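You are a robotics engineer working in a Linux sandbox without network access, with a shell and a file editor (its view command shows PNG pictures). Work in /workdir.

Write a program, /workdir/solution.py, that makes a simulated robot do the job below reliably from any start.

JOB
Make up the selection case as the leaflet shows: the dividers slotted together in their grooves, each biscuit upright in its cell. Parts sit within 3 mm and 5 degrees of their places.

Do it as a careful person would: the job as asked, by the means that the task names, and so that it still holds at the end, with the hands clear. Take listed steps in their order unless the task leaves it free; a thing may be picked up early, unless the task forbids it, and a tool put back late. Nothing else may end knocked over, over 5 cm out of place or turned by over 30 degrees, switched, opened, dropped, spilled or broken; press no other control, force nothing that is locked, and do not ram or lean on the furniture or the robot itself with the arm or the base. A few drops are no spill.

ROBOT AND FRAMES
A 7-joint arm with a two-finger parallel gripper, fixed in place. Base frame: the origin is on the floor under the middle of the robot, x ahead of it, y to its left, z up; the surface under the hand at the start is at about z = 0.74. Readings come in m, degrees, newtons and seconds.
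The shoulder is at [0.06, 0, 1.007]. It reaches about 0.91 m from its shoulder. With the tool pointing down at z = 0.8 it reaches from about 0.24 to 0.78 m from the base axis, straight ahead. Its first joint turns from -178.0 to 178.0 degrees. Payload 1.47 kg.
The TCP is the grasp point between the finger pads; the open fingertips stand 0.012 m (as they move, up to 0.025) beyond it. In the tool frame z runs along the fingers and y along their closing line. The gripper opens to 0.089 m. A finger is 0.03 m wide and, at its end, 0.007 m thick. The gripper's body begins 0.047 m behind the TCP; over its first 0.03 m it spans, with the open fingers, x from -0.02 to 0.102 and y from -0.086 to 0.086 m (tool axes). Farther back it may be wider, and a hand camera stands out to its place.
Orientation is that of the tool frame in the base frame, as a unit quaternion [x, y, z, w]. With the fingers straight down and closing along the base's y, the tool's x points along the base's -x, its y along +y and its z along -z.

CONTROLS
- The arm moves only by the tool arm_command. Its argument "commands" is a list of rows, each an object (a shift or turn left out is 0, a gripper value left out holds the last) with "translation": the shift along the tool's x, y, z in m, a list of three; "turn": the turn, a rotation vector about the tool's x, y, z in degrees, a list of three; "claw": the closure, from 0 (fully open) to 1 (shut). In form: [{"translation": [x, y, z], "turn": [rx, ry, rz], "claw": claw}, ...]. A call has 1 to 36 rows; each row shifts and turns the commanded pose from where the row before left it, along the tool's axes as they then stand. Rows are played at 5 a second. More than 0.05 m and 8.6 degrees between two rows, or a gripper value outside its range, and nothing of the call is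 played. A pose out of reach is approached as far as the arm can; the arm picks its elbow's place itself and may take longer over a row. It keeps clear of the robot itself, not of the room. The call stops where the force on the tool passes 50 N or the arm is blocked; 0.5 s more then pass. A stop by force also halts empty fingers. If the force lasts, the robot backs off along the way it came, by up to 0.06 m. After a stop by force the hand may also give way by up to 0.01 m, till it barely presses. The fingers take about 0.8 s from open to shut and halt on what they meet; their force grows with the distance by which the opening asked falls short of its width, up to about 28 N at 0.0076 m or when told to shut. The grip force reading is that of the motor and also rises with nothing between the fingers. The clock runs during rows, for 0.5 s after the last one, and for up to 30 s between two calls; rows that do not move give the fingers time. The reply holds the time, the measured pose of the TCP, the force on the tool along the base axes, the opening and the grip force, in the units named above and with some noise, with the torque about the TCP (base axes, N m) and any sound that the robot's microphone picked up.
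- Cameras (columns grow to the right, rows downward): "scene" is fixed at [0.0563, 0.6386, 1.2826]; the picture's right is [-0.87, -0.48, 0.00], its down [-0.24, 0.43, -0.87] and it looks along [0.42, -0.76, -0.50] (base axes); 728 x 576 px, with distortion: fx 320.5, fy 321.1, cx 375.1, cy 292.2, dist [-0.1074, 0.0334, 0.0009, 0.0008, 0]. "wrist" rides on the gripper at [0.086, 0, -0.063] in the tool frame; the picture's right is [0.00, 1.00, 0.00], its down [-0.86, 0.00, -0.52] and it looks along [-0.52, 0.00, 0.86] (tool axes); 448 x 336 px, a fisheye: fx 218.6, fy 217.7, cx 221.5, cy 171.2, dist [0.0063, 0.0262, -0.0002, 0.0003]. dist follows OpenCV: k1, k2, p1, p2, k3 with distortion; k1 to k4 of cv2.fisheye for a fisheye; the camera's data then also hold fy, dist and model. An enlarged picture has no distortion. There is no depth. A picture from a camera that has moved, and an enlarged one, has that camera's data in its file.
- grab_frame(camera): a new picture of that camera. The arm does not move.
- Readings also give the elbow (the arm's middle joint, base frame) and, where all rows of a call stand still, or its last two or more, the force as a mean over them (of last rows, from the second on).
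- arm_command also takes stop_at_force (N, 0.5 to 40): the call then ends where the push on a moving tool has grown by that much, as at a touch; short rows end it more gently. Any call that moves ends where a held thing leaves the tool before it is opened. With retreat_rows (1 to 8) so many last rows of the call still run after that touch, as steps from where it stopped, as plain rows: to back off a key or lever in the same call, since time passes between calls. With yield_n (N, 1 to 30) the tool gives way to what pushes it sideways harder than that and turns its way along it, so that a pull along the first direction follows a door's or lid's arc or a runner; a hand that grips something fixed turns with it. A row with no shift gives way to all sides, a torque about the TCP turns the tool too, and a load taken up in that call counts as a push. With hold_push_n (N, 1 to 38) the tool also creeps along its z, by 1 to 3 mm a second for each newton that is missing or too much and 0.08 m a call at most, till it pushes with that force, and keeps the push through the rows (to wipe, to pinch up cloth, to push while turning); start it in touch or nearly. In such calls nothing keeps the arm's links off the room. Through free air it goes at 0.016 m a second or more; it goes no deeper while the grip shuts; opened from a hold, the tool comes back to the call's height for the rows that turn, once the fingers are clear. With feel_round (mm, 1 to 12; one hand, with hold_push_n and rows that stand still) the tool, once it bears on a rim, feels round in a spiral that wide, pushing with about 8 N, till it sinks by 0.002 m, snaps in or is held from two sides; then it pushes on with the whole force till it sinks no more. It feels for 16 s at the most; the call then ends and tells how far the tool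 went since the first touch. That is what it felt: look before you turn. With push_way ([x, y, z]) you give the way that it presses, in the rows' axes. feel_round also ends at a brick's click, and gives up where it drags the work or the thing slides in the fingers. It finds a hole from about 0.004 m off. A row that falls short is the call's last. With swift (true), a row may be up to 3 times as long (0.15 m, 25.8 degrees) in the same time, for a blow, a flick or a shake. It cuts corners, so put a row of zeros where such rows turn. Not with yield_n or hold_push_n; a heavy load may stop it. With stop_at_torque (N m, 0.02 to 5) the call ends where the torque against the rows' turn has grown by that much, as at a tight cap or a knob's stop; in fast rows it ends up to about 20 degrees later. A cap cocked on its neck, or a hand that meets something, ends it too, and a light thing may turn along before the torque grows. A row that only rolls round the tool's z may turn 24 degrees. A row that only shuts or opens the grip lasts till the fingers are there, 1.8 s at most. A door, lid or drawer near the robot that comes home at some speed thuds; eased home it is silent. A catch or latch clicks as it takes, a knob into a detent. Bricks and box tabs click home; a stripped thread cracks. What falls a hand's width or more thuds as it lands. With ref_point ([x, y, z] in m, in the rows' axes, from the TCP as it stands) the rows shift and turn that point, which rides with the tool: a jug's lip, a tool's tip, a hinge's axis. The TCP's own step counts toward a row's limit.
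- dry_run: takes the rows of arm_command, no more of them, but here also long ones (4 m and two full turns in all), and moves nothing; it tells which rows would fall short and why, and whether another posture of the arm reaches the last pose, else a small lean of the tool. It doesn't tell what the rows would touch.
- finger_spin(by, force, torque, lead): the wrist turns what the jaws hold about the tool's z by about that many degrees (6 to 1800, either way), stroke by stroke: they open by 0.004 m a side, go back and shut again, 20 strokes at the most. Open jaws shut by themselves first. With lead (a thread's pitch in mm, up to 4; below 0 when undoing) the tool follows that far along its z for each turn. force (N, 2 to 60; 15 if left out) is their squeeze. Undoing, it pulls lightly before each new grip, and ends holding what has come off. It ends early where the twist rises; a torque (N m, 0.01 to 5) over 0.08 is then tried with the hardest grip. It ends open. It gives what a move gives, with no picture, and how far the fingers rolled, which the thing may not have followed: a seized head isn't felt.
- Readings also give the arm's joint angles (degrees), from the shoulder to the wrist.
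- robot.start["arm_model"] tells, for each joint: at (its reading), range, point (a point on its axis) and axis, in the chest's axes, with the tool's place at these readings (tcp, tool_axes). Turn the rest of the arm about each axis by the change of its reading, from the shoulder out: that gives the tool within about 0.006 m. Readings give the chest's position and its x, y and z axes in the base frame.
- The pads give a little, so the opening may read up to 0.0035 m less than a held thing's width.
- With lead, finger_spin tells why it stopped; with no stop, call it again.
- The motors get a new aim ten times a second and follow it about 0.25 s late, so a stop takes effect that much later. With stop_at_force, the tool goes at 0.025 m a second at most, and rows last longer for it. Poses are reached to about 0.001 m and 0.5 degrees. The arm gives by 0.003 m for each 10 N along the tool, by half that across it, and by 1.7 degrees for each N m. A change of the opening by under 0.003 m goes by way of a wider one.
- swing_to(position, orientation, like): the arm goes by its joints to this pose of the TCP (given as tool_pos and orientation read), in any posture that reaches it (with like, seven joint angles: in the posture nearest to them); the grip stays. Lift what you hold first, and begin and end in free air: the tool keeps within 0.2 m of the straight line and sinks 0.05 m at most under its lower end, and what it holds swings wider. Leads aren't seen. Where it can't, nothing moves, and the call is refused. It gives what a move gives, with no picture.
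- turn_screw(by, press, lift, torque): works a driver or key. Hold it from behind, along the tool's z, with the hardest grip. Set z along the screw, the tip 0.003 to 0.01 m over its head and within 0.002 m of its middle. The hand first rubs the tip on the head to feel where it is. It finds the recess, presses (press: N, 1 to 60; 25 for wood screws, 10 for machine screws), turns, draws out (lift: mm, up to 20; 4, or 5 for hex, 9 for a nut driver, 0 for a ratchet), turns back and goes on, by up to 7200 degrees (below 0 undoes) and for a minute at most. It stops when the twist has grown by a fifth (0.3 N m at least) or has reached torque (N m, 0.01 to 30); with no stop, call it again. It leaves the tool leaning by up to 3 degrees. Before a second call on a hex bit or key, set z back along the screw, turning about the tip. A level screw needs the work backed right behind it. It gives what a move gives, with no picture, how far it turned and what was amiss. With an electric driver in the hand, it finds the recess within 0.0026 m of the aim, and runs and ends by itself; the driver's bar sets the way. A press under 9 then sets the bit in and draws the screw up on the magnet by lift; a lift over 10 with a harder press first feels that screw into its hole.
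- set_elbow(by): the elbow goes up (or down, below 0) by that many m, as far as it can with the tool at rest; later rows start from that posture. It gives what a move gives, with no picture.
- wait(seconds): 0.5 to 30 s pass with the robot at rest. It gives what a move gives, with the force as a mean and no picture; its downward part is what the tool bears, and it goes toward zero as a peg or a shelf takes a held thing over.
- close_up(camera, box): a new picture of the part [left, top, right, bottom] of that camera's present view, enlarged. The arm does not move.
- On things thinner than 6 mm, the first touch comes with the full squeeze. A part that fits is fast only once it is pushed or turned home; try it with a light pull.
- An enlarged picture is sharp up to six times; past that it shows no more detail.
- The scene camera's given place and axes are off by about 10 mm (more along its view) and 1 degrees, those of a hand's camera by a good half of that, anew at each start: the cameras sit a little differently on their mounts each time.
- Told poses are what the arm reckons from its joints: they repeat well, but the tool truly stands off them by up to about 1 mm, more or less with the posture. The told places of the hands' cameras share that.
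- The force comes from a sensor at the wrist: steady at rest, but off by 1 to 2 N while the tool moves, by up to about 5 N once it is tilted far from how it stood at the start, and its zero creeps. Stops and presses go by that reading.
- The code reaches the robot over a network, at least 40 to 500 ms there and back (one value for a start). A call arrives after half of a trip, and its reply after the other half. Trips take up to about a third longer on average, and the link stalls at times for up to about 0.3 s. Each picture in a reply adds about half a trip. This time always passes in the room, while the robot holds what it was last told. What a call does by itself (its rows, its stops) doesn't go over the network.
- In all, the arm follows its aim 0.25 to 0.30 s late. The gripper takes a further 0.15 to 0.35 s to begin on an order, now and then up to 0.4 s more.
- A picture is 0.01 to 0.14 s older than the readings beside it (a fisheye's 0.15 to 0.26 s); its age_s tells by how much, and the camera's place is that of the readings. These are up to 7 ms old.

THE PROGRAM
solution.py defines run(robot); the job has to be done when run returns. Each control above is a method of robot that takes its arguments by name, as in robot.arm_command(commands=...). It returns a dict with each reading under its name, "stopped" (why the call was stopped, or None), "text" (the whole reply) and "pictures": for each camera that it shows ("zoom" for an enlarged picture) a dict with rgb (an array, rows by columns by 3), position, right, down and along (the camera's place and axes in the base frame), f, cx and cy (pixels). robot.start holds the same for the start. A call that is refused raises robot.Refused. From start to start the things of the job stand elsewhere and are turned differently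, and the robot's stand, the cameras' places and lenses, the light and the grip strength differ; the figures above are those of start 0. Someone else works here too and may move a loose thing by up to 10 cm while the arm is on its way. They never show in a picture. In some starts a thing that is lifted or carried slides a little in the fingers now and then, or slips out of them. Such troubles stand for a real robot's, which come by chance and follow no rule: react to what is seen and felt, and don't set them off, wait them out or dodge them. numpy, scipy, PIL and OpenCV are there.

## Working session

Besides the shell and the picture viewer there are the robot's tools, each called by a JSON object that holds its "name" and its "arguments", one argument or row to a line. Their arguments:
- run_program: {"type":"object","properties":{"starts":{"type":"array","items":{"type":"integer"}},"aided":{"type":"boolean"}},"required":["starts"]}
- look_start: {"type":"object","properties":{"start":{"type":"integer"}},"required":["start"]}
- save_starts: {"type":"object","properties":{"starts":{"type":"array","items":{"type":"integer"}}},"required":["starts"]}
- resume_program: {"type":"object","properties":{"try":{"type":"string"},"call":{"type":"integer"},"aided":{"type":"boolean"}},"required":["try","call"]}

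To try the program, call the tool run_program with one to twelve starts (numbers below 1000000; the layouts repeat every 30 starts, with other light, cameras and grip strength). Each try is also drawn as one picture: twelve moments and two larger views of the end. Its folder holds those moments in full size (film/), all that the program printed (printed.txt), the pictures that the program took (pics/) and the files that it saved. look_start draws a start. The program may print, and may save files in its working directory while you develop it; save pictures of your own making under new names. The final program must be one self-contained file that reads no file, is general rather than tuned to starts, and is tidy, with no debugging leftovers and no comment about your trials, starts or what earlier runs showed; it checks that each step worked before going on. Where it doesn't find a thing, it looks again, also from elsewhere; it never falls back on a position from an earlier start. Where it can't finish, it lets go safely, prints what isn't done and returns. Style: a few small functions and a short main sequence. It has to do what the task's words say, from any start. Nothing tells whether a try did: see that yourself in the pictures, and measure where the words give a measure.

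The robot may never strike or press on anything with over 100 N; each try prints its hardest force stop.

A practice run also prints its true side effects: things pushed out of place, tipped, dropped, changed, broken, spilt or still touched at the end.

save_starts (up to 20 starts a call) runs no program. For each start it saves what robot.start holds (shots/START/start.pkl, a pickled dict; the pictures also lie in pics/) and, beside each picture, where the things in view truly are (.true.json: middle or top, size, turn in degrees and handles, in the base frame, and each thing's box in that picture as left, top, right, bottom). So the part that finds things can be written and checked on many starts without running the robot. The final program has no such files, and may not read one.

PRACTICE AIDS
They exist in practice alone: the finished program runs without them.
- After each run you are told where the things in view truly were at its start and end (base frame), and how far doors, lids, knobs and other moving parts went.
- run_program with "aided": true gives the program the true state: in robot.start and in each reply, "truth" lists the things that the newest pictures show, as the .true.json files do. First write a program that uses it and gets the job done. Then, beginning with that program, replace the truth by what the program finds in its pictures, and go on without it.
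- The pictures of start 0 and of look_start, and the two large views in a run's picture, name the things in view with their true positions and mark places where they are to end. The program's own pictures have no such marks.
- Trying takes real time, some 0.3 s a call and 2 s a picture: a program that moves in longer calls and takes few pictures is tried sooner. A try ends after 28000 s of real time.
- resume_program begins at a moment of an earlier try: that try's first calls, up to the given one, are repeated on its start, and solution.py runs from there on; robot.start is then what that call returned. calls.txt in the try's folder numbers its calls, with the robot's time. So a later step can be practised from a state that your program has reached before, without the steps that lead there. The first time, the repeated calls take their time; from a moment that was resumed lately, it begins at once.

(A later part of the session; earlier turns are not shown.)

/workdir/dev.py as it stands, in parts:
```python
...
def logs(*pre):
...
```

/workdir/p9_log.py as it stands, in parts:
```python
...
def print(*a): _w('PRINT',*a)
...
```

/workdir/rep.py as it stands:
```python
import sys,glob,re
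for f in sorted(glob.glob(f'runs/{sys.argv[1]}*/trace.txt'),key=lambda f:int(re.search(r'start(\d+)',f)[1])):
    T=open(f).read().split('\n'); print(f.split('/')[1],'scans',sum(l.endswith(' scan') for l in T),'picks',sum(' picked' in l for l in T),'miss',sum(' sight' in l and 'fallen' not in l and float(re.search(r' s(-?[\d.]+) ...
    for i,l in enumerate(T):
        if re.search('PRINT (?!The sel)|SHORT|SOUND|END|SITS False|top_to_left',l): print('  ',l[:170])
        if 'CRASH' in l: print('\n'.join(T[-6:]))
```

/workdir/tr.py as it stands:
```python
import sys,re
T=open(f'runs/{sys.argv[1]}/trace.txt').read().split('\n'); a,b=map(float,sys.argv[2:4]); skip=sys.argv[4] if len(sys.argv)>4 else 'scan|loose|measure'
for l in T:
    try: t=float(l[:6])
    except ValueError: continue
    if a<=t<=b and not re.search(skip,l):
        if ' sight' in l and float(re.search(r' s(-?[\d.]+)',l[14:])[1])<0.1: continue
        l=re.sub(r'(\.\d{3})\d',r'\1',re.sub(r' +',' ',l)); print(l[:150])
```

```bash
cd /workdir && python3 rep.py 023 | cut -c1-140
```

```text
023_start90 scans 2 picks 14 miss 1
    519.4 END [0.4 0.7 1.  0.4 1.4 1.4 0.5 0.7 0.9 0.8 0.8 1.3 1. ] tilt 0.0 cpu 20
023_start91 scans 1 picks 13 miss 0
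    472.4 END [0.2 1.4 0.2 0.2 1.  0.4 0.7 2.3 0.4 1.3 1.  1.3 0.6] tilt 0.0 cpu 17
023_start92 scans 1 picks 14 miss 0
    504.7 END [0.2 0.2 0.2 0.8 1.  1.6 1.7 0.4 2.  1.5 2.4 1.5 1.6] tilt 0.0 cpu 17
023_start93 scans 3 picks 14 miss 2
    441.2   SITS False chocolate [2.4 0.2 1.5] s0.41
    633.5 END [0.6 0.6 0.8 0.7 0.  2.1 1.6 1.2 0.8 0.7 0.3 1.4 0.9] tilt 0.0 cpu 37
023_start94 scans 2 picks 14 miss 0
    192.0 PRINT lemon biscuit for place (0, 0): the fingers did not get hold of it
    586.8   SITS False pistachio [ 2.3 -0.7  0. ] s0.32
    599.8 END [0.5 1.1 1.1 0.5 1.  1.  2.  1.1 0.1 0.9 0.9 0.1 1.1] tilt 0.0 cpu 27
023_start95 scans 1 picks 14 miss 0
    508.9 END [1.4 1.  1.4 0.  1.  1.4 1.  0.  0.  2.  1.  1.  0. ] tilt 0.0 cpu 17
023_start96 scans 1 picks 14 miss 0
    506.7 END [0.  1.4 0.  0.  1.4 1.4 1.  1.  1.4 0.  1.  1.  1. ] tilt 0.0 cpu 17
023_start97 scans 2 picks 14 miss 0
    541.2 END [1.2 0.4 0.4 1.1 1.  0.3 0.9 0.3 0.3 1.2 0.9 1.3 0.9] tilt 0.0 cpu 26
023_start98 scans 1 picks 13 miss 0
    546.0 END [1.1 1.1 1.8 0.5 1.  1.1 0.9 1.4 1.1 1.1 0.1 0.9 0.1] tilt 1.0 cpu 17
023_start99 scans 2 picks 14 miss 0
    297.4 PRINT jam biscuit for place (-1, 0): the fingers did not get hold of it
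    683.2 END [0.3 1.4 0.9 0.3 0.  0.6 1.7 0.8 1.4 1.2 0.8 1.2 1.8] tilt 0.0 cpu 25
023_start100 scans 1 picks 14 miss 0
    606.4 END [0.6 1.1 0.4 0.6 1.  1.4 1.2 0.2 0.9 1.  0.7 1.7 1.2] tilt 0.0 cpu 17
023_start101 scans 1 picks 14 miss 0
    570.0 END [0.3 0.3 0.3 0.3 0.  1.  0.9 0.6 0.9 1.6 0.9 0.7 1.9] tilt 0.0 cpu 17
```

```bash
cd /workdir && for d in runs/01[2-5]_* runs/023_*; do n=$(grep -c "STOP.*\(left\|leav\|slip\)" $d/trace.txt 2>/dev/null); echo -n "${d#runs/}:$n "; done | sed 's/_start/-/g'; echo; grep -h "STOP" runs/015*/trace.txt | cut -c8-90 | cut -d'[' -f1 | sort | uniq -c; python3 tr.py 023_start94 170 215; python3 tr.py 023_start99 275 300
```

```text
012-30:0 012-31:1 012-33:0 012-35:0 012-36:0 012-37:1 012-38:0 012-39:0 012-40:0 012-44:0 012-46:1 012-48:0 013-61:0 013-66:0 013-75:0 014-31:2 014-32:1 014-33:3 014-34:1 014-35:0 014-37:1 014-40:0 014-41:2 014-42:0 014-46:0 014-48:0 014-49:0 015-31:1 015-34:2 015-43:0 015-45:0 015-47:0 015-48:0 015-49:0 015-60:3 023-100:0 023-101:0 023-90:0 023-91:0 023-92:0 023-93:0 023-94:0 023-95:0 023-96:0 023-97:0 023-98:0 023-99:0 
      2 STOP stopped in row 10: the held thing left the tool; the commanded pose is now the
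      1 STOP stopped in row 1: the held thing left the tool; the commanded pose is now the 
      1 STOP stopped in row 5: the held thing left the tool; the commanded pose is now the 
      1 STOP stopped in row 7: the held thing left the tool; the commanded pose is now the 
      1 STOP stopped in row 8: the held thing left the tool; the commanded pose is now the 
 172.5 sight 28 black [ 0.584 0.053 0.746 181.25 ] s0.31 err [ 1.8 -0.8 0. ] dyaw 0.2 tilt 0
 172.5 sight 28 fallen black [ 0.581 0.062 0.752 181.85 ] s0.15 err [-1.5 8.8 6.2] dyaw 0.9 tilt 0
 174.5 tri 29 black [ 0.584 0.053 0.746 181.25 ] s0.30 err [ 1.8 -0.8 0.5] dyaw 0.2 tilt 0
 174.5 SITS True black [-0.8 -0.1 0.5] s0.30
 174.5 INSTALL ('lemon', 0, 0, 0, 0.746)
 178.8 sight 30 lemon [ 0.764 -0.160 0.742 0. ] s0.44 err [ 0.4 -0.2 2. ] dyaw 0.0 tilt 0
 180.9 tri 31 lemon [ 0.764 -0.160 0.74 0. ] s0.30 err [ 0.3 -0.2 0. ] dyaw 0.0 tilt 0
 187.1 lower [-0.6 0.2 0.7] [0.5, 0.0, -0.9]
 192.0 PRINT lemon biscuit for place (0, 0): the fingers did not get hold of it
 276.2 tri 37 lemon [0.596 0.162 0.746 0. ] s0.40 err [ 0.4 -0.5 0.4] dyaw 0.0 tilt 0
 276.2 SITS True lemon [0.1 0.2 0.4] s0.40
 276.2 INSTALL ('jam', -1, 0, 0, 0.746)
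 281.6 sight 38 jam [ 0.761 -0.123 0.742 0. ] s0.49 err [-0.5 -1.5 2. ] dyaw -0.0 tilt 0
 284.4 tri 39 jam [ 0.761 -0.123 0.74 0. ] s0.48 err [-0.4 -1.3 0. ] dyaw -0.0 tilt 0
 291.7 lower [ 0.6 -1. 0.2] [0.1, 0.1, -0.2]
 297.4 PRINT jam biscuit for place (-1, 0): the fingers did not get hold of it
```

```bash
cd /workdir && python3 tr.py 023_start94 192 235 | head -5; python3 tr.py 023_start99 297 345 | head -5; cat inj_turn.py | head -40
```

```text
 192.0 PRINT lemon biscuit for place (0, 0): the fingers did not get hold of it
 218.9 sight 36 lemon [ 0.835 -0.152 0.742 0. ] s0.46 err [-2.1 -0.8 2. ] dyaw 0.0 tilt 0
 221.2 tri 37 lemon [ 0.836 -0.152 0.74 0. ] s0.37 err [-1.6 -0.5 0. ] dyaw 0.0 tilt 0
 229.0 lower [ 0.2 0.5 -0.2] [-0.2, -0.1, -1.5]
 232.2 picked [ 0.827 -0.157 0.772 29.702 34.756 -0.189] 0.040 15.7
 297.4 PRINT jam biscuit for place (-1, 0): the fingers did not get hold of it
 327.6 sight 44 jam [ 0.751 -0.211 0.742 0. ] s0.36 err [-0.1 -0.5 2. ] dyaw -0.0 tilt 0
 330.4 tri 45 jam [ 0.752 -0.211 0.74 0. ] s0.33 err [-0. -0.5 0. ] dyaw -0.0 tilt 0
 339.3 lower [ 0.4 0. -0.4] [0.1, -0.2, -0.2]
 343.1 picked [ 0.751 -0.213 0.779 50.197 4.824 -0.235] 0.039 14.6
def run(robot):
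    arm=Arm(robot); bench=Bench(arm); get_ready(arm,bench)
    def tr(kind,p):
        t=_true(kind,p); return np.r_[t['centre'][:2],t['foot_top_z'][0],t['yaw']],t['tilt']
    def pics(kind,p,h):
        g=reaching(p[:3]+0.0155*Z,0.0237,[h],[0])[0]
        _G['tag']='/lookout'; bench.travel(lookout(g)); arm.grip(0.054); arm.look(); p,tilt=tr(kind,p)
        g=reaching(p[:3]+0.0155*Z,0.0237,[h],[0])[0]
        _G['tag']='/hover'; bench.travel(hover(g)); arm.look(); _G['tag']=''; return tr(kind,p)
    state={}
    for kind in TOPPINGS:
        best=None
        for t in bench.loose:
            if t.kind!=kind or t.score<0.33 or bench.over_case(t.place): continue
            H=range(-150,151,10); c=t.place[:3]+0.02*Z
            e=bench.effort(reaching(c,0.016,H,[-25]),0.054,t.place)+bench.effort(reaching(c,0.016,H,[55]),0.054,t.place)
            if best is None or e.min()<best[0]: best=(e.min(),t.place,H[e.argmin()])
        _w(kind,best)
        if best and best[0]<160: state[kind]=best[1:]
    for k in range(4):
        for kind,(p,h) in list(state.items()):
            _G['part']=(kind,k,0)
            try:
                p,tilt=pics(kind,p,np.clip(h+(0,90,20,45)[k]*(-1 if h>0 else 1),-100,100))
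                a,b=reaching(p[:3]+0.017*Z,0.016,[h],[-25,55])
                g=pick(arm,bench,a,Hold(None,0.054,0.033,0.054)); w=arm.opening
                arm.move(shifted(b,0.02*Z)); s=arm.lower(shifted(b,-0.004*Z),force=2); release(arm,0.054); arm.look(); q,t2=tr(kind,p)
                _w('STROKE',kind,k,'tilt',tilt,'->',t2,'w',w,'short %.1f'%(s*1e3),'moved',(relative(q,np.r_[p[:3],h])*1e3).round(),_true(kind,p)['foot_top_z'],'joints',arm.reading['joint angles'])
                state[kind]=(q,h)
            except Trouble as e: _w('STROKE',kind,k,e)
        if k<3: bench.scan(0.02*k)
    bench.travel(np.array([0.5,0,1,90,0,0]))
```

{"name": "run_program", "arguments": {
  "starts": [31,32,33,34,37,41,46,60,108,109],
  "aided": true
}}

```text
start 31: the program ran to its end; ended at 606 s after 356 calls; force stops 0; side effects: none; picture: runs/024_start31/film.png
truly, at the start (base frame, m): selection case middle [0.594, 0.262, 0.755], turned -94.0 degrees; cream divider middle [0.533, 0.494, 0.76], turned -97.0 degrees; cream divider middle [0.572, 0.489, 0.76], turned -97.0 degrees; black divider middle [0.612, 0.484, 0.76], turned -97.0 degrees; black divider middle [0.652, 0.48, 0.76], turned -97.0 degrees; iced gem middle [0.428, 0.309, 0.754], turned 7.0 degrees; chocolate cup middle [0.356, 0.217, 0.754], turned -145.0 degrees; pistachio macaron middle [0.508, 0.075, 0.757], turned 169.0 degrees; jam drop middle [0.587, -0.146, 0.754], turned -158.0 degrees; lemon round middle [0.729, -0.124, 0.754], turned 49.0 degrees; jam drop middle [0.374, 0.059, 0.754], turned -135.0 degrees; pistachio macaron middle [0.764, -0.036, 0.754], turned 180.0 degrees; chocolate cup middle [0.434, -0.073, 0.754], turned -74.0 degrees; iced gem middle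 [0.607, 0.052, 0.757], turned 152.0 degrees; baking tray middle [0.593, -0.002, 0.744], turned -90.0 degrees
truly, at the end (base frame, m): selection case middle [0.593, 0.262, 0.755], turned -94.0 degrees; cream divider middle [0.562, 0.264, 0.758], turned -94.0 degrees; cream divider middle [0.624, 0.26, 0.758], turned -94.0 degrees; black divider middle [0.591, 0.231, 0.758], turned 176.0 degrees; black divider middle [0.595, 0.293, 0.758], turned 176.0 degrees; iced gem middle [0.65, 0.196, 0.759], turned 5.0 degrees; chocolate cup middle [0.531, 0.266, 0.759], turned -150.0 degrees; pistachio macaron middle [0.527, 0.204, 0.759], turned 165.0 degrees; jam drop middle [0.596, 0.324, 0.759], turned -163.0 degrees; lemon round middle [0.593, 0.262, 0.759], turned 88.0 degrees; jam drop middle [0.588, 0.199, 0.759], turned -139.0 degrees; pistachio macaron middle [0.659, 0.32, 0.759], turned -174.0 degrees; chocolate cup middle [0.654, 0.258, 0.759], turned -79.0 degrees; iced gem middle [0.536, 0.328, 0.759], turned 147.0 degrees; baking tray middle [0.593, -0.002, 0.744], turned -90.0 degrees

start 32: the program ran to its end; ended at 546 s after 344 calls; force stops 0; side effects: none; picture: runs/024_start32/film.png
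truly, at the start (base frame, m): selection case middle [0.611, 0.048, 0.755], turned -77.0 degrees; cream divider middle [0.566, 0.282, 0.76], turned -85.0 degrees; cream divider middle [0.605, 0.286, 0.76], turned -85.0 degrees; black divider middle [0.645, 0.289, 0.76], turned -85.0 degrees; black divider middle [0.685, 0.293, 0.76], turned -85.0 degrees; iced gem middle [0.369, -0.186, 0.754], turned -41.0 degrees; chocolate cup middle [0.398, -0.309, 0.754], turned -53.0 degrees; pistachio macaron middle [0.536, -0.273, 0.757], turned 110.0 degrees; jam drop middle [0.416, -0.095, 0.754], turned 74.0 degrees; lemon round middle [0.63, -0.284, 0.757], turned -7.0 degrees; jam drop middle [0.856, -0.208, 0.754], turned 109.0 degrees; pistachio macaron middle [0.428, 0.125, 0.754], turned -31.0 degrees; chocolate cup middle [0.443, 0.034, 0.754], turned 13.0 degrees; iced gem middle [0.596, -0.198, 0.757], turned 102.0 degrees; divider rack middle [0.625, 0.288, 0.748], turned -85.0 degrees; fuse cap middle [0.528, 0.461, 0.751], turned 90.0 degrees
truly, at the end (base frame, m): selection case middle [0.611, 0.048, 0.755], turned -78.0 degrees; cream divider middle [0.581, 0.041, 0.758], turned -78.0 degrees; cream divider middle [0.642, 0.055, 0.758], turned -78.0 degrees; black divider middle [0.618, 0.018, 0.758], turned -168.0 degrees; black divider middle [0.604, 0.078, 0.758], turned 12.0 degrees; iced gem middle [0.684, 0.0, 0.759], turned -27.0 degrees; chocolate cup middle [0.672, 0.062, 0.759], turned -43.0 degrees; pistachio macaron middle [0.658, 0.122, 0.759], turned 123.0 degrees; jam drop middle [0.598, 0.108, 0.759], turned 87.0 degrees; lemon round middle [0.611, 0.048, 0.759], turned 67.0 degrees; jam drop middle [0.625, -0.012, 0.759], turned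 121.0 degrees; pistachio macaron middle [0.564, -0.026, 0.759], turned -20.0 degrees; chocolate cup middle [0.552, 0.035, 0.759], turned 24.0 degrees; iced gem middle [0.536, 0.096, 0.759], turned 115.0 degrees; baking tray middle [0.593, -0.202, 0.744], turned -90.0 degrees; selection leaflet middle [0.848, 0.055, 0.873], turned -90.0 degrees

start 33: the program ran to its end; ended at 621 s after 348 calls; force stops 0; side effects: none; picture: runs/024_start33/film.png
truly, at the start (base frame, m): selection case middle [0.52, 0.055, 0.755], turned -79.0 degrees; cream divider middle [0.585, 0.308, 0.76], turned -103.0 degrees; cream divider middle [0.624, 0.299, 0.76], turned -103.0 degrees; black divider middle [0.663, 0.29, 0.76], turned -103.0 degrees; black divider middle [0.702, 0.281, 0.76], turned -103.0 degrees; iced gem middle [0.594, -0.185, 0.757], turned 3.0 degrees; chocolate cup middle [0.52, -0.132, 0.757], turned 127.0 degrees; pistachio macaron middle [0.671, -0.114, 0.757], turned -133.0 degrees; jam drop middle [0.804, -0.248, 0.754], turned -8.0 degrees; lemon round middle [0.546, -0.256, 0.757], turned -115.0 degrees; jam drop middle [0.689, -0.026, 0.754], turned -131.0 degrees; pistachio macaron middle [0.575, -0.338, 0.754], turned 118.0 degrees; chocolate cup middle [0.365, -0.284, 0.754], turned 36.0 degrees; iced gem middle [0.397, -0.108, 0.754], turned 75.0 degrees; baking tray middle [0.593, -0.202, 0.744], turned -90.0 degrees
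truly, at the end (base frame, m): selection case middle [0.521, 0.055, 0.755], turned -79.0 degrees; cream divider middle [0.49, 0.049, 0.758], turned -79.0 degrees; cream divider middle [0.551, 0.06, 0.758], turned -79.0 degrees; black divider middle [0.526, 0.024, 0.758], turned -169.0 degrees; black divider middle [0.515, 0.085, 0.758], turned 11.0 degrees; iced gem middle [0.448, 0.104, 0.759], turned 20.0 degrees; chocolate cup middle [0.46, 0.043, 0.759], turned 136.0 degrees; pistachio macaron middle [0.472, -0.018, 0.759], turned -122.0 degrees; jam drop middle [0.508, 0.116, 0.759], turned -67.0 degrees; lemon round middle [0.52, 0.054, 0.759], turned -125.0 degrees; jam drop middle [0.532, -0.006, 0.759], turned -120.0 degrees; pistachio macaron middle [0.57, 0.127, 0.759], turned 130.0 degrees; chocolate cup middle [0.582, 0.066, 0.759], turned 45.0 degrees; iced gem middle [0.593, 0.005, 0.759], turned 87.0 degrees; baking tray middle [0.593, -0.202, 0.744], turned -90.0 degrees; selection leaflet middle [0.869, 0.041, 0.873], turned -88.0 degrees

start 34: the program ran to its end; ended at 645 s after 405 calls; force stops 0; side effects: none; picture: runs/024_start34/film.png
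truly, at the start (base frame, m): selection case middle [0.583, 0.085, 0.755], turned -89.0 degrees; cream divider middle [0.523, 0.304, 0.76], turned -60.0 degrees; cream divider middle [0.558, 0.324, 0.76], turned -60.0 degrees; black divider middle [0.593, 0.344, 0.76], turned -60.0 degrees; black divider middle [0.627, 0.364, 0.76], turned -60.0 degrees; iced gem middle [0.581, -0.158, 0.757], turned 78.0 degrees; chocolate cup middle [0.349, -0.233, 0.754], turned 18.0 degrees; pistachio macaron middle [0.649, -0.211, 0.757], turned 101.0 degrees; jam drop middle [0.57, -0.24, 0.757], turned 124.0 degrees; lemon round middle [0.764, -0.16, 0.754], turned 139.0 degrees; jam drop middle [0.383, 0.074, 0.754], turned 130.0 degrees; pistachio macaron middle [0.753, -0.279, 0.754], turned -117.0 degrees; chocolate cup middle [0.4, -0.012, 0.754], turned 108.0 degrees; iced gem middle [0.511, -0.17, 0.757], turned -15.0 degrees; divider rack middle [0.575, 0.334, 0.748], turned -60.0 degrees; fuse cap middle [0.528, 0.511, 0.751], turned 90.0 degrees
truly, at the end (base frame, m): selection case middle [0.582, 0.085, 0.755], turned -89.0 degrees; cream divider middle [0.551, 0.084, 0.758], turned -89.0 degrees; cream divider middle [0.613, 0.085, 0.758], turned -89.0 degrees; black divider middle [0.581, 0.116, 0.758], turned -178.0 degrees; black divider middle [0.583, 0.054, 0.758], turned 1.0 degrees; iced gem middle [0.518, 0.145, 0.759], turned 80.0 degrees; chocolate cup middle [0.643, 0.087, 0.759], turned 19.0 degrees; pistachio macaron middle [0.521, 0.022, 0.759], turned 102.0 degrees; jam drop middle [0.58, 0.147, 0.759], turned 125.0 degrees; lemon round middle [0.582, 0.085, 0.759], turned -141.0 degrees; jam drop middle [0.584, 0.022, 0.759], turned 130.0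 degrees; pistachio macaron middle [0.644, 0.148, 0.759], turned -50.0 degrees; chocolate cup middle [0.52, 0.083, 0.759], turned 108.0 degrees; iced gem middle [0.645, 0.025, 0.759], turned -11.0 degrees; baking tray middle [0.593, -0.152, 0.744], turned -90.0 degrees; selection leaflet middle [0.846, 0.111, 0.873], turned -89.0 degrees

start 37: the program ran to its end; ended at 480 s after 336 calls; force stops 0; side effects: none; picture: runs/024_start37/film.png
truly, at the start (base frame, m): selection case middle [0.63, 0.256, 0.755], turned -87.0 degrees; cream divider middle [0.422, 0.475, 0.76], turned -70.0 degrees; cream divider middle [0.459, 0.489, 0.76], turned -70.0 degrees; black divider middle [0.497, 0.503, 0.76], turned -70.0 degrees; black divider middle [0.534, 0.517, 0.76], turned -70.0 degrees; iced gem middle [0.527, 0.069, 0.757], turned 131.0 degrees; chocolate cup middle [0.343, 0.077, 0.754], turned 148.0 degrees; pistachio macaron middle [0.59, 0.002, 0.757], turned -96.0 degrees; jam drop middle [0.561, -0.077, 0.757], turned -150.0 degrees; lemon round middle [0.809, -0.048, 0.754], turned 48.0 degrees; jam drop middle [0.407, -0.048, 0.754], turned -66.0 degrees; pistachio macaron middle [0.38, 0.184, 0.754], turned 172.0 degrees; chocolate cup middle [0.604, 0.062, 0.757], turned 90.0 degrees; iced gem middle [0.657, -0.038, 0.757], turned -98.0 degrees; baking tray middle [0.593, -0.002, 0.744], turned -90.0 degrees
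truly, at the end (base frame, m): selection case middle [0.628, 0.258, 0.755], turned -87.0 degrees; cream divider middle [0.597, 0.256, 0.758], turned -87.0 degrees; cream divider middle [0.659, 0.259, 0.758], turned -87.0 degrees; black divider middle [0.63, 0.227, 0.758], turned 3.0 degrees; black divider middle [0.627, 0.288, 0.758], turned 3.0 degrees; iced gem middle [0.563, 0.316, 0.759], turned 133.0 degrees; chocolate cup middle [0.69, 0.262, 0.759], turned 150.0 degrees; pistachio macaron middle [0.57, 0.193, 0.759], turned -97.0 degrees; jam drop middle [0.624, 0.319, 0.759], turned -146.0 degrees; lemon round middle [0.628, 0.257, 0.759], turned 123.0 degrees; jam drop middle [0.632, 0.196, 0.759], turned -63.0 degrees; pistachio macaron middle [0.687, 0.321, 0.759], turned 173.0 degrees; chocolate cup middle [0.567, 0.254, 0.759], turned 94.0 degrees; iced gem middle [0.693, 0.197, 0.759], turned -96.0 degrees; baking tray middle [0.593, -0.002, 0.744], turned -90.0 degrees

start 41: the program ran to its end; ended at 763 s after 456 calls; force stops 0; side effects: none; picture: runs/024_start41/film.png
truly, at the start (base frame, m): selection case middle [0.656, 0.055, 0.755], turned -95.0 degrees; cream divider middle [0.602, 0.279, 0.76], turned -84.0 degrees; cream divider middle [0.641, 0.283, 0.76], turned -84.0 degrees; black divider middle [0.681, 0.287, 0.76], turned -84.0 degrees; black divider middle [0.721, 0.291, 0.76], turned -84.0 degrees; iced gem middle [0.727, -0.227, 0.757], turned -39.0 degrees; chocolate cup middle [0.483, 0.205, 0.754], turned -93.0 degrees; pistachio macaron middle [0.568, -0.27, 0.757], turned 7.0 degrees; jam drop middle [0.464, -0.266, 0.754], turned -155.0 degrees; lemon round middle [0.427, -0.123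, 0.754], turned 161.0 degrees; jam drop middle [0.713, -0.111, 0.757], turned 141.0 degrees; pistachio macaron middle [0.443, -0.028, 0.754], turned -85.0 degrees; chocolate cup middle [0.589, -0.2, 0.757], turned -97.0 degrees; iced gem middle [0.922, -0.129, 0.754], turned 53.0 degrees; baking tray middle [0.643, -0.202, 0.744], turned -90.0 degrees
truly, at the end (base frame, m): selection case middle [0.655, 0.055, 0.755], turned -95.0 degrees; cream divider middle [0.624, 0.057, 0.758], turned -95.0 degrees; cream divider middle [0.687, 0.052, 0.758], turned -95.0 degrees; black divider middle [0.653, 0.024, 0.758], turned 175.0 degrees; black divider middle [0.658, 0.086, 0.758], turned -5.0 degrees; iced gem middle [0.599, 0.123, 0.759], turned -43.0 degrees; chocolate cup middle [0.716, 0.05, 0.759], turned -99.0 degrees; pistachio macaron middle [0.587, 0.0, 0.759], turned 4.0 degrees; jam drop middle [0.66, 0.116, 0.759], turned -160.0 degrees; lemon round middle [0.655, 0.055, 0.759], turned 156.0 degrees; jam drop middle [0.649, -0.008, 0.759], turned 137.0 degrees; pistachio macaron middle [0.723, 0.112, 0.759], turned -89.0 degrees; chocolate cup middle [0.594, 0.06, 0.759], turned -103.0 degrees; iced gem middle [0.71, -0.013, 0.759], turned 49.0 degrees; baking tray middle [0.643, -0.202, 0.744], turned -90.0 degrees

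start 46: the program ran to its end; ended at 514 s after 349 calls; force stops 0; side effects: none; picture: runs/024_start46/film.png
truly, at the start (base frame, m): selection case middle [0.514, 0.248, 0.755], turned -96.0 degrees; cream divider middle [0.451, 0.538, 0.76], turned -109.0 degrees; cream divider middle [0.488, 0.525, 0.76], turned -109.0 degrees; black divider middle [0.526, 0.512, 0.76], turned -109.0 degrees; black divider middle [0.564, 0.499, 0.76], turned -109.0 degrees; iced gem middle [0.4, -0.061, 0.754], turned 72.0 degrees; chocolate cup middle [0.579, 0.083, 0.757], turned -109.0 degrees; pistachio macaron middle [0.676, 0.052, 0.757], turned -141.0 degrees; jam drop middle [0.367, 0.06, 0.754], turned -114.0 degrees; lemon round middle [0.577, -0.139, 0.754], turned 32.0 degrees; jam drop middle [0.663, 0.144, 0.754], turned 83.0 degrees; pistachio macaron middle [0.566, -0.014, 0.757], turned -49.0 degrees; chocolate cup middle [0.437, 0.08, 0.754], turned 133.0 degrees; iced gem middle [0.676, 0.304, 0.754], turned 158.0 degrees; divider rack middle [0.507, 0.519, 0.748], turned -109.0 degrees; baking tray middle [0.593, -0.002, 0.744], turned -90.0 degrees
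truly, at the end (base frame, m): selection case middle [0.513, 0.248, 0.755], turned -95.0 degrees; cream divider middle [0.482, 0.251, 0.758], turned -95.0 degrees; cream divider middle [0.544, 0.245, 0.758], turned -95.0 degrees; black divider middle [0.516, 0.279, 0.758], turned 175.0 degrees; black divider middle [0.51, 0.217, 0.758], turned 175.0 degrees; iced gem middle [0.569, 0.179, 0.759], turned 66.0 degrees; chocolate cup middle [0.451, 0.254, 0.759], turned -114.0 degrees; pistachio macaron middle [0.445, 0.194, 0.759], turned -151.0 degrees; jam drop middle [0.519, 0.31, 0.759], turned -120.0 degrees; lemon round middle [0.513, 0.248, 0.759], turned 28.0 degrees; jam drop middle [0.506, 0.186, 0.759], turned 77.0 degrees; pistachio macaron middle [0.581, 0.303, 0.759], turned -55.0 degrees; chocolate cup middle [0.574, 0.242, 0.759], turned 128.0 degrees; iced gem middle [0.457, 0.315, 0.759], turned 153.0 degrees; baking tray middle [0.593, -0.002, 0.744], turned -90.0 degrees

start 60: the program ran to its end; ended at 495 s after 344 calls; force stops 0; side effects: none; picture: runs/024_start60/film.png
truly, at the start (base frame, m): selection case middle [0.597, 0.047, 0.755], turned -98.0 degrees; cream divider middle [0.568, 0.287, 0.76], turned -66.0 degrees; cream divider middle [0.605, 0.303, 0.76], turned -66.0 degrees; black divider middle [0.641, 0.319, 0.76], turned -66.0 degrees; black divider middle [0.678, 0.335, 0.76], turned -66.0 degrees; iced gem middle [0.652, -0.277, 0.757], turned 69.0 degrees; chocolate cup middle [0.36, 0.091, 0.754], turned -144.0 degrees; pistachio macaron middle [0.786, -0.192, 0.754], turned 39.0 degrees; jam drop middle [0.329, -0.243, 0.754], turned 66.0 degrees; lemon round middle [0.82, -0.29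, 0.754], turned -80.0 degrees; jam drop middle [0.529, -0.131, 0.757], turned -56.0 degrees; pistachio macaron middle [0.687, -0.13, 0.757], turned -33.0 degrees; chocolate cup middle [0.402, -0.166, 0.754], turned 4.0 degrees; iced gem middle [0.412, -0.012, 0.754], turned 157.0 degrees; fuse cap middle [0.528, 0.461, 0.751], turned 90.0 degrees; palm grip middle [0.468, 0.521, 0.753], turned 90.0 degrees
truly, at the end (base frame, m): selection case middle [0.598, 0.046, 0.755], turned -98.0 degrees; cream divider middle [0.567, 0.051, 0.758], turned -98.0 degrees; cream divider middle [0.629, 0.042, 0.758], turned -98.0 degrees; black divider middle [0.602, 0.078, 0.758], turned -8.0 degrees; black divider middle [0.594, 0.016, 0.758], turned -8.0 degrees; iced gem middle [0.545, 0.116, 0.759], turned 62.0 degrees; chocolate cup middle [0.659, 0.038, 0.759], turned -153.0 degrees; pistachio macaron middle [0.669, 0.099, 0.759], turned -9.0 degrees; jam drop middle [0.589, -0.016, 0.759], turned 58.0 degrees; lemon round middle [0.597, 0.047, 0.759], turned -136.0 degrees; jam drop middle [0.606, 0.108, 0.759], turned -64.0 degrees; pistachio macaron middle [0.529, -0.006, 0.759], turned -42.0 degrees; chocolate cup middle [0.536, 0.055, 0.759], turned -3.0 degrees; iced gem middle [0.65, -0.024, 0.759], turned 149.0 degrees; baking tray middle [0.593, -0.202, 0.744], turned -90.0 degrees

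start 108: the program ran to its end; ended at 533 s after 359 calls; force stops 0; side effects: none; picture: runs/024_start108/film.png
truly, at the start (base frame, m): selection case middle [0.732, 0.205, 0.755], turned -2.0 degrees; cream divider middle [0.504, 0.419, 0.76], turned -61.0 degrees; cream divider middle [0.539, 0.438, 0.76], turned -61.0 degrees; black divider middle [0.574, 0.458, 0.76], turned -61.0 degrees; black divider middle [0.609, 0.477, 0.76], turned -61.0 degrees; iced gem middle [0.67, -0.129, 0.757], turned 1.0 degrees; chocolate cup middle [0.687, 0.013, 0.757], turned -65.0 degrees; pistachio macaron middle [0.463, -0.1, 0.754], turned 55.0 degrees; jam drop middle [0.487, -0.185, 0.754], turned -81.0 degrees; lemon round middle [0.732, -0.055, 0.757], turned 64.0 degrees; jam drop middle [0.667, -0.187, 0.754], turned 81.0 degrees; pistachio macaron middle [0.451, 0.059, 0.754], turned 164.0 degrees; chocolate cup middle [0.466, 0.187, 0.754], turned -15.0 degrees; iced gem middle [0.766, 0.018, 0.757], turned 26.0 degrees; baking tray middle [0.693, -0.052, 0.744], turned -90.0 degrees
truly, at the end (base frame, m): selection case middle [0.732, 0.205, 0.755], turned -2.0 degrees; cream divider middle [0.734, 0.236, 0.758], turned -2.0 degrees; cream divider middle [0.732, 0.173, 0.758], turned -2.0 degrees; black divider middle [0.702, 0.205, 0.758], turned -92.0 degrees; black divider middle [0.764, 0.203, 0.758], turned -92.0 degrees; iced gem middle [0.796, 0.264, 0.759], turned 96.0 degrees; chocolate cup middle [0.735, 0.266, 0.759], turned 23.0 degrees; pistachio macaron middle [0.794, 0.141, 0.759], turned -37.0 degrees; jam drop middle [0.795, 0.202, 0.759], turned -172.0 degrees; lemon round middle [0.732, 0.204, 0.759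], turned 61.0 degrees; jam drop middle [0.67, 0.207, 0.759], turned 79.0 degrees; pistachio macaron middle [0.673, 0.268, 0.759], turned 145.0 degrees; chocolate cup middle [0.73, 0.143, 0.759], turned -15.0 degrees; iced gem middle [0.668, 0.145, 0.759], turned 25.0 degrees; baking tray middle [0.693, -0.052, 0.744], turned -90.0 degrees

start 109: the program ran to its end; ended at 544 s after 364 calls; force stops 0; side effects: none; picture: runs/024_start109/film.png
truly, at the start (base frame, m): selection case middle [0.655, 0.183, 0.755], turned -91.0 degrees; cream divider middle [0.477, 0.394, 0.76], turned -75.0 degrees; cream divider middle [0.516, 0.405, 0.76], turned -75.0 degrees; black divider middle [0.555, 0.415, 0.76], turned -75.0 degrees; black divider middle [0.593, 0.426, 0.76], turned -75.0 degrees; iced gem middle [0.716, -0.052, 0.757], turned 90.0 degrees; chocolate cup middle [0.394, 0.038, 0.754], turned -122.0 degrees; pistachio macaron middle [0.645, -0.075, 0.757], turned 178.0 degrees; jam drop middle [0.445, -0.137, 0.754], turned 105.0 degrees; lemon round middle [0.916, -0.049, 0.754], turned 177.0 degrees; jam drop middle [0.503, 0.184, 0.754], turned -17.0 degrees; pistachio macaron middle [0.823, -0.132, 0.754], turned -28.0 degrees; chocolate cup middle [0.707, 0.035, 0.757], turned -124.0 degrees; iced gem middle [0.599, 0.013, 0.757], turned -10.0 degrees; baking tray middle [0.643, -0.052, 0.744], turned -90.0 degrees; divider rack middle [0.535, 0.41, 0.748], turned -75.0 degrees
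truly, at the end (base frame, m): selection case middle [0.655, 0.182, 0.755], turned -91.0 degrees; cream divider middle [0.624, 0.183, 0.758], turned -91.0 degrees; cream divider middle [0.687, 0.182, 0.758], turned -91.0 degrees; black divider middle [0.656, 0.213, 0.758], turned -1.0 degrees; black divider middle [0.655, 0.151, 0.758], turned -1.0 degrees; iced gem middle [0.716, 0.12, 0.759], turned 89.0 degrees; chocolate cup middle [0.717, 0.182, 0.759], turned -124.0 degrees; pistachio macaron middle [0.718, 0.243, 0.759], turned 177.0 degrees; jam drop middle [0.655, 0.12, 0.759], turned 103.0 degrees; lemon round middle [0.655, 0.182, 0.759], turned 146.0 degrees; jam drop middle [0.657, 0.243, 0.759], turned -17.0 degrees; pistachio macaron middle [0.593, 0.123, 0.759], turned 39.0 degrees; chocolate cup middle [0.592, 0.183, 0.759], turned -125.0 degrees; iced gem middle [0.595, 0.245, 0.759], turned -11.0 degrees; baking tray middle [0.643, -0.052, 0.744], turned -90.0 degrees
```

```bash
cd /workdir && python3 rep.py 024 | cut -c1-140; python3 tr.py 024_start41 0 420 'scan|loose|measure|lower|sight' | cut -c1-120 | head -50
```

```text
024_start31 scans 2 picks 14 miss 0
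    215.4 PRINT lemon biscuit for place (0, 0): stopped in row 8: the held thing left the tool; the commanded pose is now the measured one
    605.0 END [0.2 0.2 0.2 0.2 0.  1.3 1.3 0.4 0.9 0.5 0.5 0.6 0.6] tilt 0.0 cpu 28
024_start32 scans 1 picks 14 miss 0
    545.6 END [0.6 0.9 0.6 0.6 0.  1.3 0.7 1.6 1.2 0.9 0.9 1.5 0.6] tilt 0.0 cpu 18
024_start33 scans 2 picks 13 miss 0
    259.8 PRINT jam biscuit for place (-1, 0): the fingers did not get hold of it
    620.2 END [0.6 1.  0.4 1.1 1.4 0.8 1.2 0.2 0.8 0.3 0.7 0.3 1.2] tilt 0.0 cpu 27
024_start34 scans 4 picks 15 miss 2
     80.9 PRINT cream divider for place (0, -0.5): stopped in row 5: the held thing left the tool; the commanded pose is now the measured on
    532.5   SITS False gem [0.5 2.3 0.9] s0.25
    581.0 PRINT gem biscuit for place (-1, -1): stopped in row 9: the held thing left the tool; the commanded pose is now the measured one
    644.7 END [0.5 0.5 0.5 0.5 0.  1.4 0.9 0.9 1.4 0.1 1.1 1.3 0.9] tilt 0.0 cpu 46
024_start37 scans 1 picks 13 miss 0
    479.5 END [0.4 0.6 1.1 0.4 1.  0.8 1.2 1.2 0.8 0.7 2.2 0.7 2.3] tilt 0.0 cpu 18
024_start41 scans 15 picks 19 miss 3
    165.6 PRINT black divider for place (-0.5, 0): stopped in row 7: the held thing left the tool; the commanded pose is now the measured on
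    200.2   top_to_left [ 0.6646  0.2821  0.7558 88.5   ] 0.47 {'tilt': 90, 'foot_top_z': [0.757, 0.761]}
    230.0   top_to_left [  0.6041   0.0116   0.7713 130.225 ] 0.46 {'tilt': 90, 'foot_top_z': [0.77, 0.774]}
    387.4   SITS False jam [ 1.2 -1.7 -0.3] s0.36
    559.3   SITS False pistachio [0.1 2.2 2.1] s0.24
    671.1 SHORT time_s: 671.1
    671.1 PRINT gem biscuit for place (-1, -1): the arm fell short of its aim
    681.6 SHORT time_s: 681.6
    681.6 PRINT gem biscuit for place (-1, -1): the arm fell short of its aim
    682.6 SHORT time_s: 682.6
    682.6 PRINT gem biscuit for place (-1, -1): the arm fell short of its aim
    683.6 SHORT time_s: 683.6
    683.6 PRINT gem biscuit for place (-1, -1): the arm fell short of its aim
    684.7 SHORT time_s: 684.7
    684.7 PRINT gem biscuit for place (-1, -1): the arm fell short of its aim
    685.8 SHORT time_s: 685.8
    685.8 PRINT gem biscuit for place (-1, -1): the arm fell short of its aim
    686.8 SHORT time_s: 686.8
    686.8 PRINT gem biscuit for place (-1, -1): the arm fell short of its aim
    687.8 SHORT time_s: 687.8
    687.8 PRINT gem biscuit for place (-1, -1): the arm fell short of its aim
    688.9 SHORT time_s: 688.9
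    688.9 PRINT gem biscuit for place (-1, -1): the arm fell short of its aim
    689.9 SHORT time_s: 689.9
    689.9 PRINT gem biscuit for place (-1, -1): the arm fell short of its aim
    691.0 SHORT time_s: 691.0
    691.0 PRINT gem biscuit for place (-1, -1): the arm fell short of its aim
    692.0 SHORT time_s: 692.0
    692.0 PRINT gem biscuit for place (-1, -1): the arm fell short of its aim
    693.1 SHORT time_s: 693.1
    693.1 PRINT gem biscuit for place (-1, -1): the arm fell short of its aim
    762.5 PRINT Not done: gem biscuit for place (-1, -1)
    762.5 END [0.7 1.2 0.3 0.7 0.  1.4 0.9 0.9 0.9 1.6 1.  0.9 1.6] tilt 0.0 cpu 35
024_start46 scans 1 picks 14 miss 0
    372.0   SITS False pistachio [ 0.2 -2.5  0.9] s0.30
    513.9 END [0.3 0.3 0.3 0.3 0.  1.6 0.6 0.6 1.  2.5 1.6 0.4 1.9] tilt 0.0 cpu 18
024_start60 scans 1 picks 14 miss 0
    494.9 END [0.7 0.4 1.3 0.8 1.4 0.7 0.9 0.7 0.7 1.3 1.  0.2 0.8] tilt 0.0 cpu 18
024_start108 scans 2 picks 14 miss 0
    364.2 PRINT pistachio biscuit for place (-1, 1): stopped in row 13: the held thing left the tool; the commanded pose is now the measured
    532.4 END [0.9 1.5 1.4 1.5 1.  0.2 1.3 1.3 0.2 1.4 2.2 0.8 0.2] tilt 0.0 cpu 22
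024_start109 scans 2 picks 14 miss 0
    544.1 END [0.5 1.1 0.5 0.5 0.  1.1 1.4 1.  1.1 2.2 0.1 0.9 1.1] tilt 0.0 cpu 28
 0.0 UNWIND [-32.3, 1.1, -0.9, 108.2, 0.0, 70.7, 146.8]
 27.9 cal (array([-0.001, -0.000, 0.001, 0.008, 0.004, -0.000]), array([ 0.655, 0.055, 0.74 , 84.796]))
 27.9 INSTALL ('cream', 0, 0.5, 0, 0.746)
 42.0 tri 7 cream [ 0.602 0.278 0.747 -84. ] s0.36 err [ 0.2 -1. -0.7] dyaw 0.0 tilt 0
 53.0 picked [ 0.601 0.277 0.778 -83.837 0.094 0.238] 0.004 18.7
 72.7 tri 11 cream [ 0.625 0.057 0.746 84.95 ] s0.46 err [0.2 0.4 0. ] dyaw -0.1 tilt 0
 72.7 SITS True cream [-0.3 -0.3 0. ] s0.46
 72.7 INSTALL ('cream', 0, -0.5, 0, 0.746)
 77.7 tri 13 cream [ 0.641 0.283 0.748 -83.9 ] s0.41 err [0.7 0. 0. ] dyaw 0.1 tilt 0
 88.5 picked [ 0.641 0.283 0.779 -84.000 0.238 -0.093] 0.004 19.1
 107.1 tri 17 cream [ 0.686 0.051 0.746 85.05 ] s0.43 err [-0.2 -0.2 0.5] dyaw 0.1 tilt 0
 107.1 SITS True cream [-0.4 -0.6 0.5] s0.43
 107.1 INSTALL ('black', 0.5, 0, 90, 0.746)
 112.4 tri 19 black [ 0.720 0.290 0.748 -84.1 ] s0.49 err [-0.2 -0.2 0. ] dyaw -0.1 tilt 0
 123.4 picked [ 0.72 0.290 0.779 -83.986 0.553 2.810] 0.004 19.4
 144.7 tri 23 black [ 0.660 0.086 0.746 175.25 ] s0.38 err [2.2 0.4 0. ] dyaw 0.2 tilt 0
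 144.7 SITS True black [-1.4 -0.5 0. ] s0.38
 144.7 INSTALL ('black', -0.5, 0, 90, 0.746)
 150.7 tri 25 black [ 0.681 0.286 0.748 -84.1 ] s0.47 err [ 0.5 -0.5 0. ] dyaw -0.1 tilt 0
 161.8 picked [ 0.682 0.286 0.779 -84.084 0.178 0.315] 0.004 19.0
 163.9 STOP stopped in row 7: the held thing left the tool; the commanded pose is now the me [0.648, 0.194, 0.829] 0.0
 200.2 top_to_left [ 0.664 0.282 0.755 88.5 ] 0.47 {'tilt': 90, 'foot_top_z': [0.757, 0.761]}
 200.2 RESCUE
 212.3 picked [ 0.664 0.282 0.777 88.541 -0. 0. ] 0.023 7.1
 219.1 SET_DOWN
 230.0 top_to_left [ 0.604 0.011 0.771 130.225 ] 0.46 {'tilt': 90, 'foot_top_z': [0.77, 0.774]}
 230.0 SITS True fallen black [-0.3 -1.8 1.3] s0.46
 243.9 picked [ 0.596 0.005 0.787 130.218 0.097 -45.470] 0.004 19.0
 264.9 UNWIND [84.7, 22.6, -107.9, 112.8, 21.8, 75.6, -25.6]
 275.2 tri 38 black [ 0.654 0.024 0.745 174.75 ] s0.34 err [ 1. 0. -0.5] dyaw -0.2 tilt 0
 275.2 SITS True black [-1.2 -0.2 -0.5] s0.34
 275.2 INSTALL ('lemon', 0, 0, 0, 0.746)
 283.3 tri 40 lemon [ 0.427 -0.122 0.74 0. ] s0.38 err [0.3 0.2 0. ] dyaw 0.0 tilt 0
 293.9 picked [ 0.427 -0.122 0.780 -89.999 -0.081 -0.081 ] 0.039 9.7
 307.3 stood [0.3 0.6 2. ]
 314.5 tri 44 lemon [0.655 0.055 0.746 0. ] s0.45 err [-0.2 0.7 0.3] dyaw 0.0 tilt 0
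 314.5 SITS True lemon [ 0.7 -0.3 0.3] s0.45
 314.5 INSTALL ('jam', -1, 0, 0, 0.746)
 320.5 tri 46 jam [ 0.713 -0.110 0.743 0. ] s0.37 err [ 0.8 0.3 -0.2] dyaw 0.0 tilt 0
 331.2 picked [ 0.714 -0.109 0.782 -89.838 -0.080 0.081] 0.039 11.1
 343.7 stood [-0.3 -0.6 3.2]
 351.0 tri 50 jam [ 0.649 -0.007 0.745 0. ] s0.30 err [ 0.2 0.4 -0.3] dyaw 0.0 tilt 0
 351.0 SITS True jam [-1.1 0.6 -0.3] s0.30
 351.0 INSTALL ('jam', 1, 0, 0, 0.746)
 357.5 tri 52 jam [ 0.463 -0.266 0.740 0. ] s0.38 err [-0.1 -0. 0.4] dyaw -0.0 tilt 0
 367.1 picked [ 0.464 -0.266 0.779 -90.404 0.000 -0.162 ] 0.039 11.2
 380.0 stood [0.1 0.1 3. ]
 387.4 tri 56 jam [0.662 0.117 0.745 0. ] s0.36 err [-0.1 0.5 -0.3] dyaw -0.0 tilt 0
 387.4 SITS False jam [ 1.2 -1.7 -0.3] s0.36
 398.0 picked [ 0.662 0.116 0.792 -95.190 -0.099 0.401] 0.036 8.1
```

```bash
cd /workdir && python3 tr.py 024_start41 600 672 'loose|measure|sight' | cut -c1-120; grep -A4 "SHORT" runs/024_start41/trace.txt | cut -c1-260 | head -24; grep -A3 "SHORT" runs/022_start68/trace.txt | cut -c1-260 | head -12; python3 - <<'E'
from dev import *
L=logs('024_start41')['024_start41']
for p in L[-22:]: print(p['i'],p['time'],p['tag'][-12:],p['pose'],p['joints'])
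E
grep -n "671\.\|681\.\|682\." runs/024_start41/calls.txt | cut -c1-250
```

```text
 601.4 lower [-0.4 -0.2 -0.2] [0.1, -0.5, -0.2]
 604.7 picked [ 0.727 -0.226 0.782 -90. 0.162 0. ] 0.039 10.8
 615.9 lower [-0.3 0.1 0.6] [0.1, -0.4, -0.4]
 615.9 stood [-0.3 0.1 3.1]
 623.2 tri 94 gem [0.599 0.122 0.745 0. ] s0.26 err [ 0.2 -0.2 -0.5] dyaw 0.0 tilt 0
 623.2 SITS True gem [ 0.4 0.3 -0.5] s0.26
 623.2 INSTALL ('gem', -1, -1, 0, 0.746)
 632.3 tri 96 gem [ 0.920 -0.128 0.740 0. ] s0.32 err [-1.9 0.2 0.2] dyaw -0.0 tilt 0
 638.7 lower [-0.6 -0.1 0.1] [0.0, -0.2, 0.0]
 642.0 picked [ 0.904 -0.134 0.767 19.861 59.925 -0.148] 0.039 9.8
 642.0 spot [ 0.594 -0.128 0.74 0. ]
 642.0 SET_DOWN
 649.7 lower [-0.4 -0. 10.1] [0.1, -0.5, 0.4]
 658.6 tri 98 gem [ 0.594 -0.127 0.743 0. ] s0.22 err [-0.5 0.6 -1. ] dyaw -0.0 tilt 0
 666.4 lower [-0.6 -0.1 0.1] [0.3, -0.5, -0.4]
 669.7 picked [ 0.593 -0.127 0.782 39.985 -0. 0. ] 0.039 10.6
 671.1 SHORT time_s: 671.1
 671.1 PRINT gem biscuit for place (-1, -1): the arm fell short of its aim
 671.1 SET_DOWN
 671.1 SHORT time_s: 671.1
tool_pos: [0.6176, -0.1184, 0.8296]
orientation: [0.909, 0.416, 0.001, 0.0]
ft_force: [0.8, -0.6, -0.5]
torque: [0.1, 0.13, -0.02]
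--
 681.6 SHORT time_s: 681.6
tool_pos: [0.595, -0.1786, 0.8948]
orientation: [0.877, 0.479, 0.039, -0.023]
ft_force: [0.4, -0.7, -0.6]
torque: [0.11, 0.06, 0.0]
--
 682.6 SHORT time_s: 682.6
tool_pos: [0.5956, -0.1785, 0.8966]
orientation: [0.874, 0.484, 0.04, -0.021]
ft_force: [0.3, -0.5, -0.3]
torque: [0.1, 0.04, -0.01]
--
 683.6 SHORT time_s: 683.6
tool_pos: [0.5951, -0.1809, 0.899]
orientation: [0.87, 0.49, 0.043, -0.021]
ft_force: [0.3, -0.4, -0.3]
torque: [0.08, 0.05, 0.0]
--
 314.2 SHORT time_s: 314.2
tool_pos: [0.411, 0.16, 0.8538]
orientation: [0.735, 0.678, 0.003, -0.002]
ft_force: [-0.3, 0.0, 0.5]
--
 318.7 SHORT time_s: 318.7
tool_pos: [0.4069, 0.215, 0.8784]
orientation: [0.715, 0.699, 0.022, -0.019]
ft_force: [-0.6, 0.1, 0.5]
--
 319.8 SHORT time_s: 319.8
tool_pos: [0.4071, 0.2097, 0.8802]
88 587.4 all/approach [  0.72   0.11   0.83 -95.11  -0.01   0.16] [14.1, 48.7, -7.3, 67.6, 6.1, 63.9, 101.6]
89 591.9 all/approach [  0.73  -0.16   0.84 -90.    -0.16  -0.32] [-8.4, 53.0, -8.9, 59.0, 7.8, 68.8, 73.3]
90 594.1 all/approach [  0.73  -0.23   0.83 -90.    -0.16   0.16] [-14.8, 60.3, -8.9, 48.4, 8.4, 71.7, 68.1]
91 608.7 /install [  0.61   0.19   0.85 -95.27   0.24   0.09] [23.5, 28.1, -4.7, 99.8, 2.5, 52.3, 112.9]
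92 610.8 /install [  0.6    0.12   0.83 -95.27   0.24   0.09] [18.6, 25.3, -6.4, 107.1, 3.4, 47.9, 105.7]
93 621.1 all/approach [  0.61   0.19   0.85 -95.11  -0.08   0.08] [23.8, 28.0, -5.1, 99.5, 3.0, 52.4, 112.6]
94 623.2 all/approach [  0.6    0.12   0.83 -95.27  -0.08   0.08] [18.9, 24.8, -6.8, 107.2, 3.8, 48.0, 105.4]
95 629.9 all/approach [ 0.84 -0.16  0.83 19.76 60.44 -0.18] [-57.5, 88.9, 69.7, 73.5, -60.6, 11.5, -24.5]
96 632.3 all/approach [ 0.9  -0.13  0.81 20.12 59.67 -0.12] [-38.6, 96.3, 76.6, 46.0, -52.0, 20.0, -38.1]
97 656.3 all/approach [ 0.53 -0.15  0.84 20.28 -0.15 -0.21] [-2.5, 43.9, -27.0, 79.5, -159.2, -61.5, 126.8]
98 658.6 all/approach [ 0.59 -0.13  0.82 30.02  0.17  0.19] [-2.6, 60.2, -28.6, 53.3, -153.8, -71.7, 123.5]
99 702.4 install/scan [ 0.6  -0.27  1.02 90.26 15.29  0.13] [-27.7, 35.9, -7.2, 58.1, 16.8, 94.8, -123.9]
100 705.3 install/scan [ 0.6  -0.05  1.02 90.09 14.7   0.07] [-10.8, 14.8, -0.7, 90.1, 14.9, 78.6, -105.1]
101 708.2 install/scan [ 0.6   0.17  1.02 90.03 15.19  0.24] [4.3, 15.0, 8.7, 91.3, 13.4, 71.1, -81.4]
102 711.1 install/scan [ 0.6   0.39  1.02 89.66 15.11 -0.12] [22.8, 33.9, 13.9, 65.4, 4.9, 72.9, -56.9]
103 718.5 all/approach [ 0.6  -0.2   0.84 90.16 -0.24  0.24] [-14.7, 27.2, -6.2, 101.7, 3.3, 51.3, -112.5]
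104 720.7 all/approach [ 0.59 -0.13  0.83 90.16 -0.24 -0.4 ] [-9.4, 24.4, -4.3, 109.1, 2.4, 46.2, -105.2]
105 733.5 /install [ 0.71 -0.08  0.85 84.89 -0.01  0.16] [-5.4, 42.7, -2.8, 75.6, 2.1, 61.9, -93.4]
106 735.6 /install [ 0.71 -0.01  0.83 84.89 -0.01  0.16] [1.3, 43.9, -3.5, 76.0, 2.8, 60.4, -87.5]
107 749.0 /look_over [ 0.65  0.05  0.9  89.84 -0.    0.  ] [6.0, 27.8, -0.9, 90.6, 0.5, 61.7, -84.8]
108 755.7 /look_over [  0.66   0.05   0.9  -89.84  -0.08   0.08] [29.4, 31.2, -30.7, 90.1, 17.3, 63.3, 84.5]
109 762.5  [ 0.5  -0.1   1.02 89.84 -0.    0.  ] [11.7, -5.8, -23.5, 114.0, -2.4, 71.4, -100.7]
404:404 671.1 s arm_command
409:409 681.6 s arm_command
410:410 682.6 s arm_command
```

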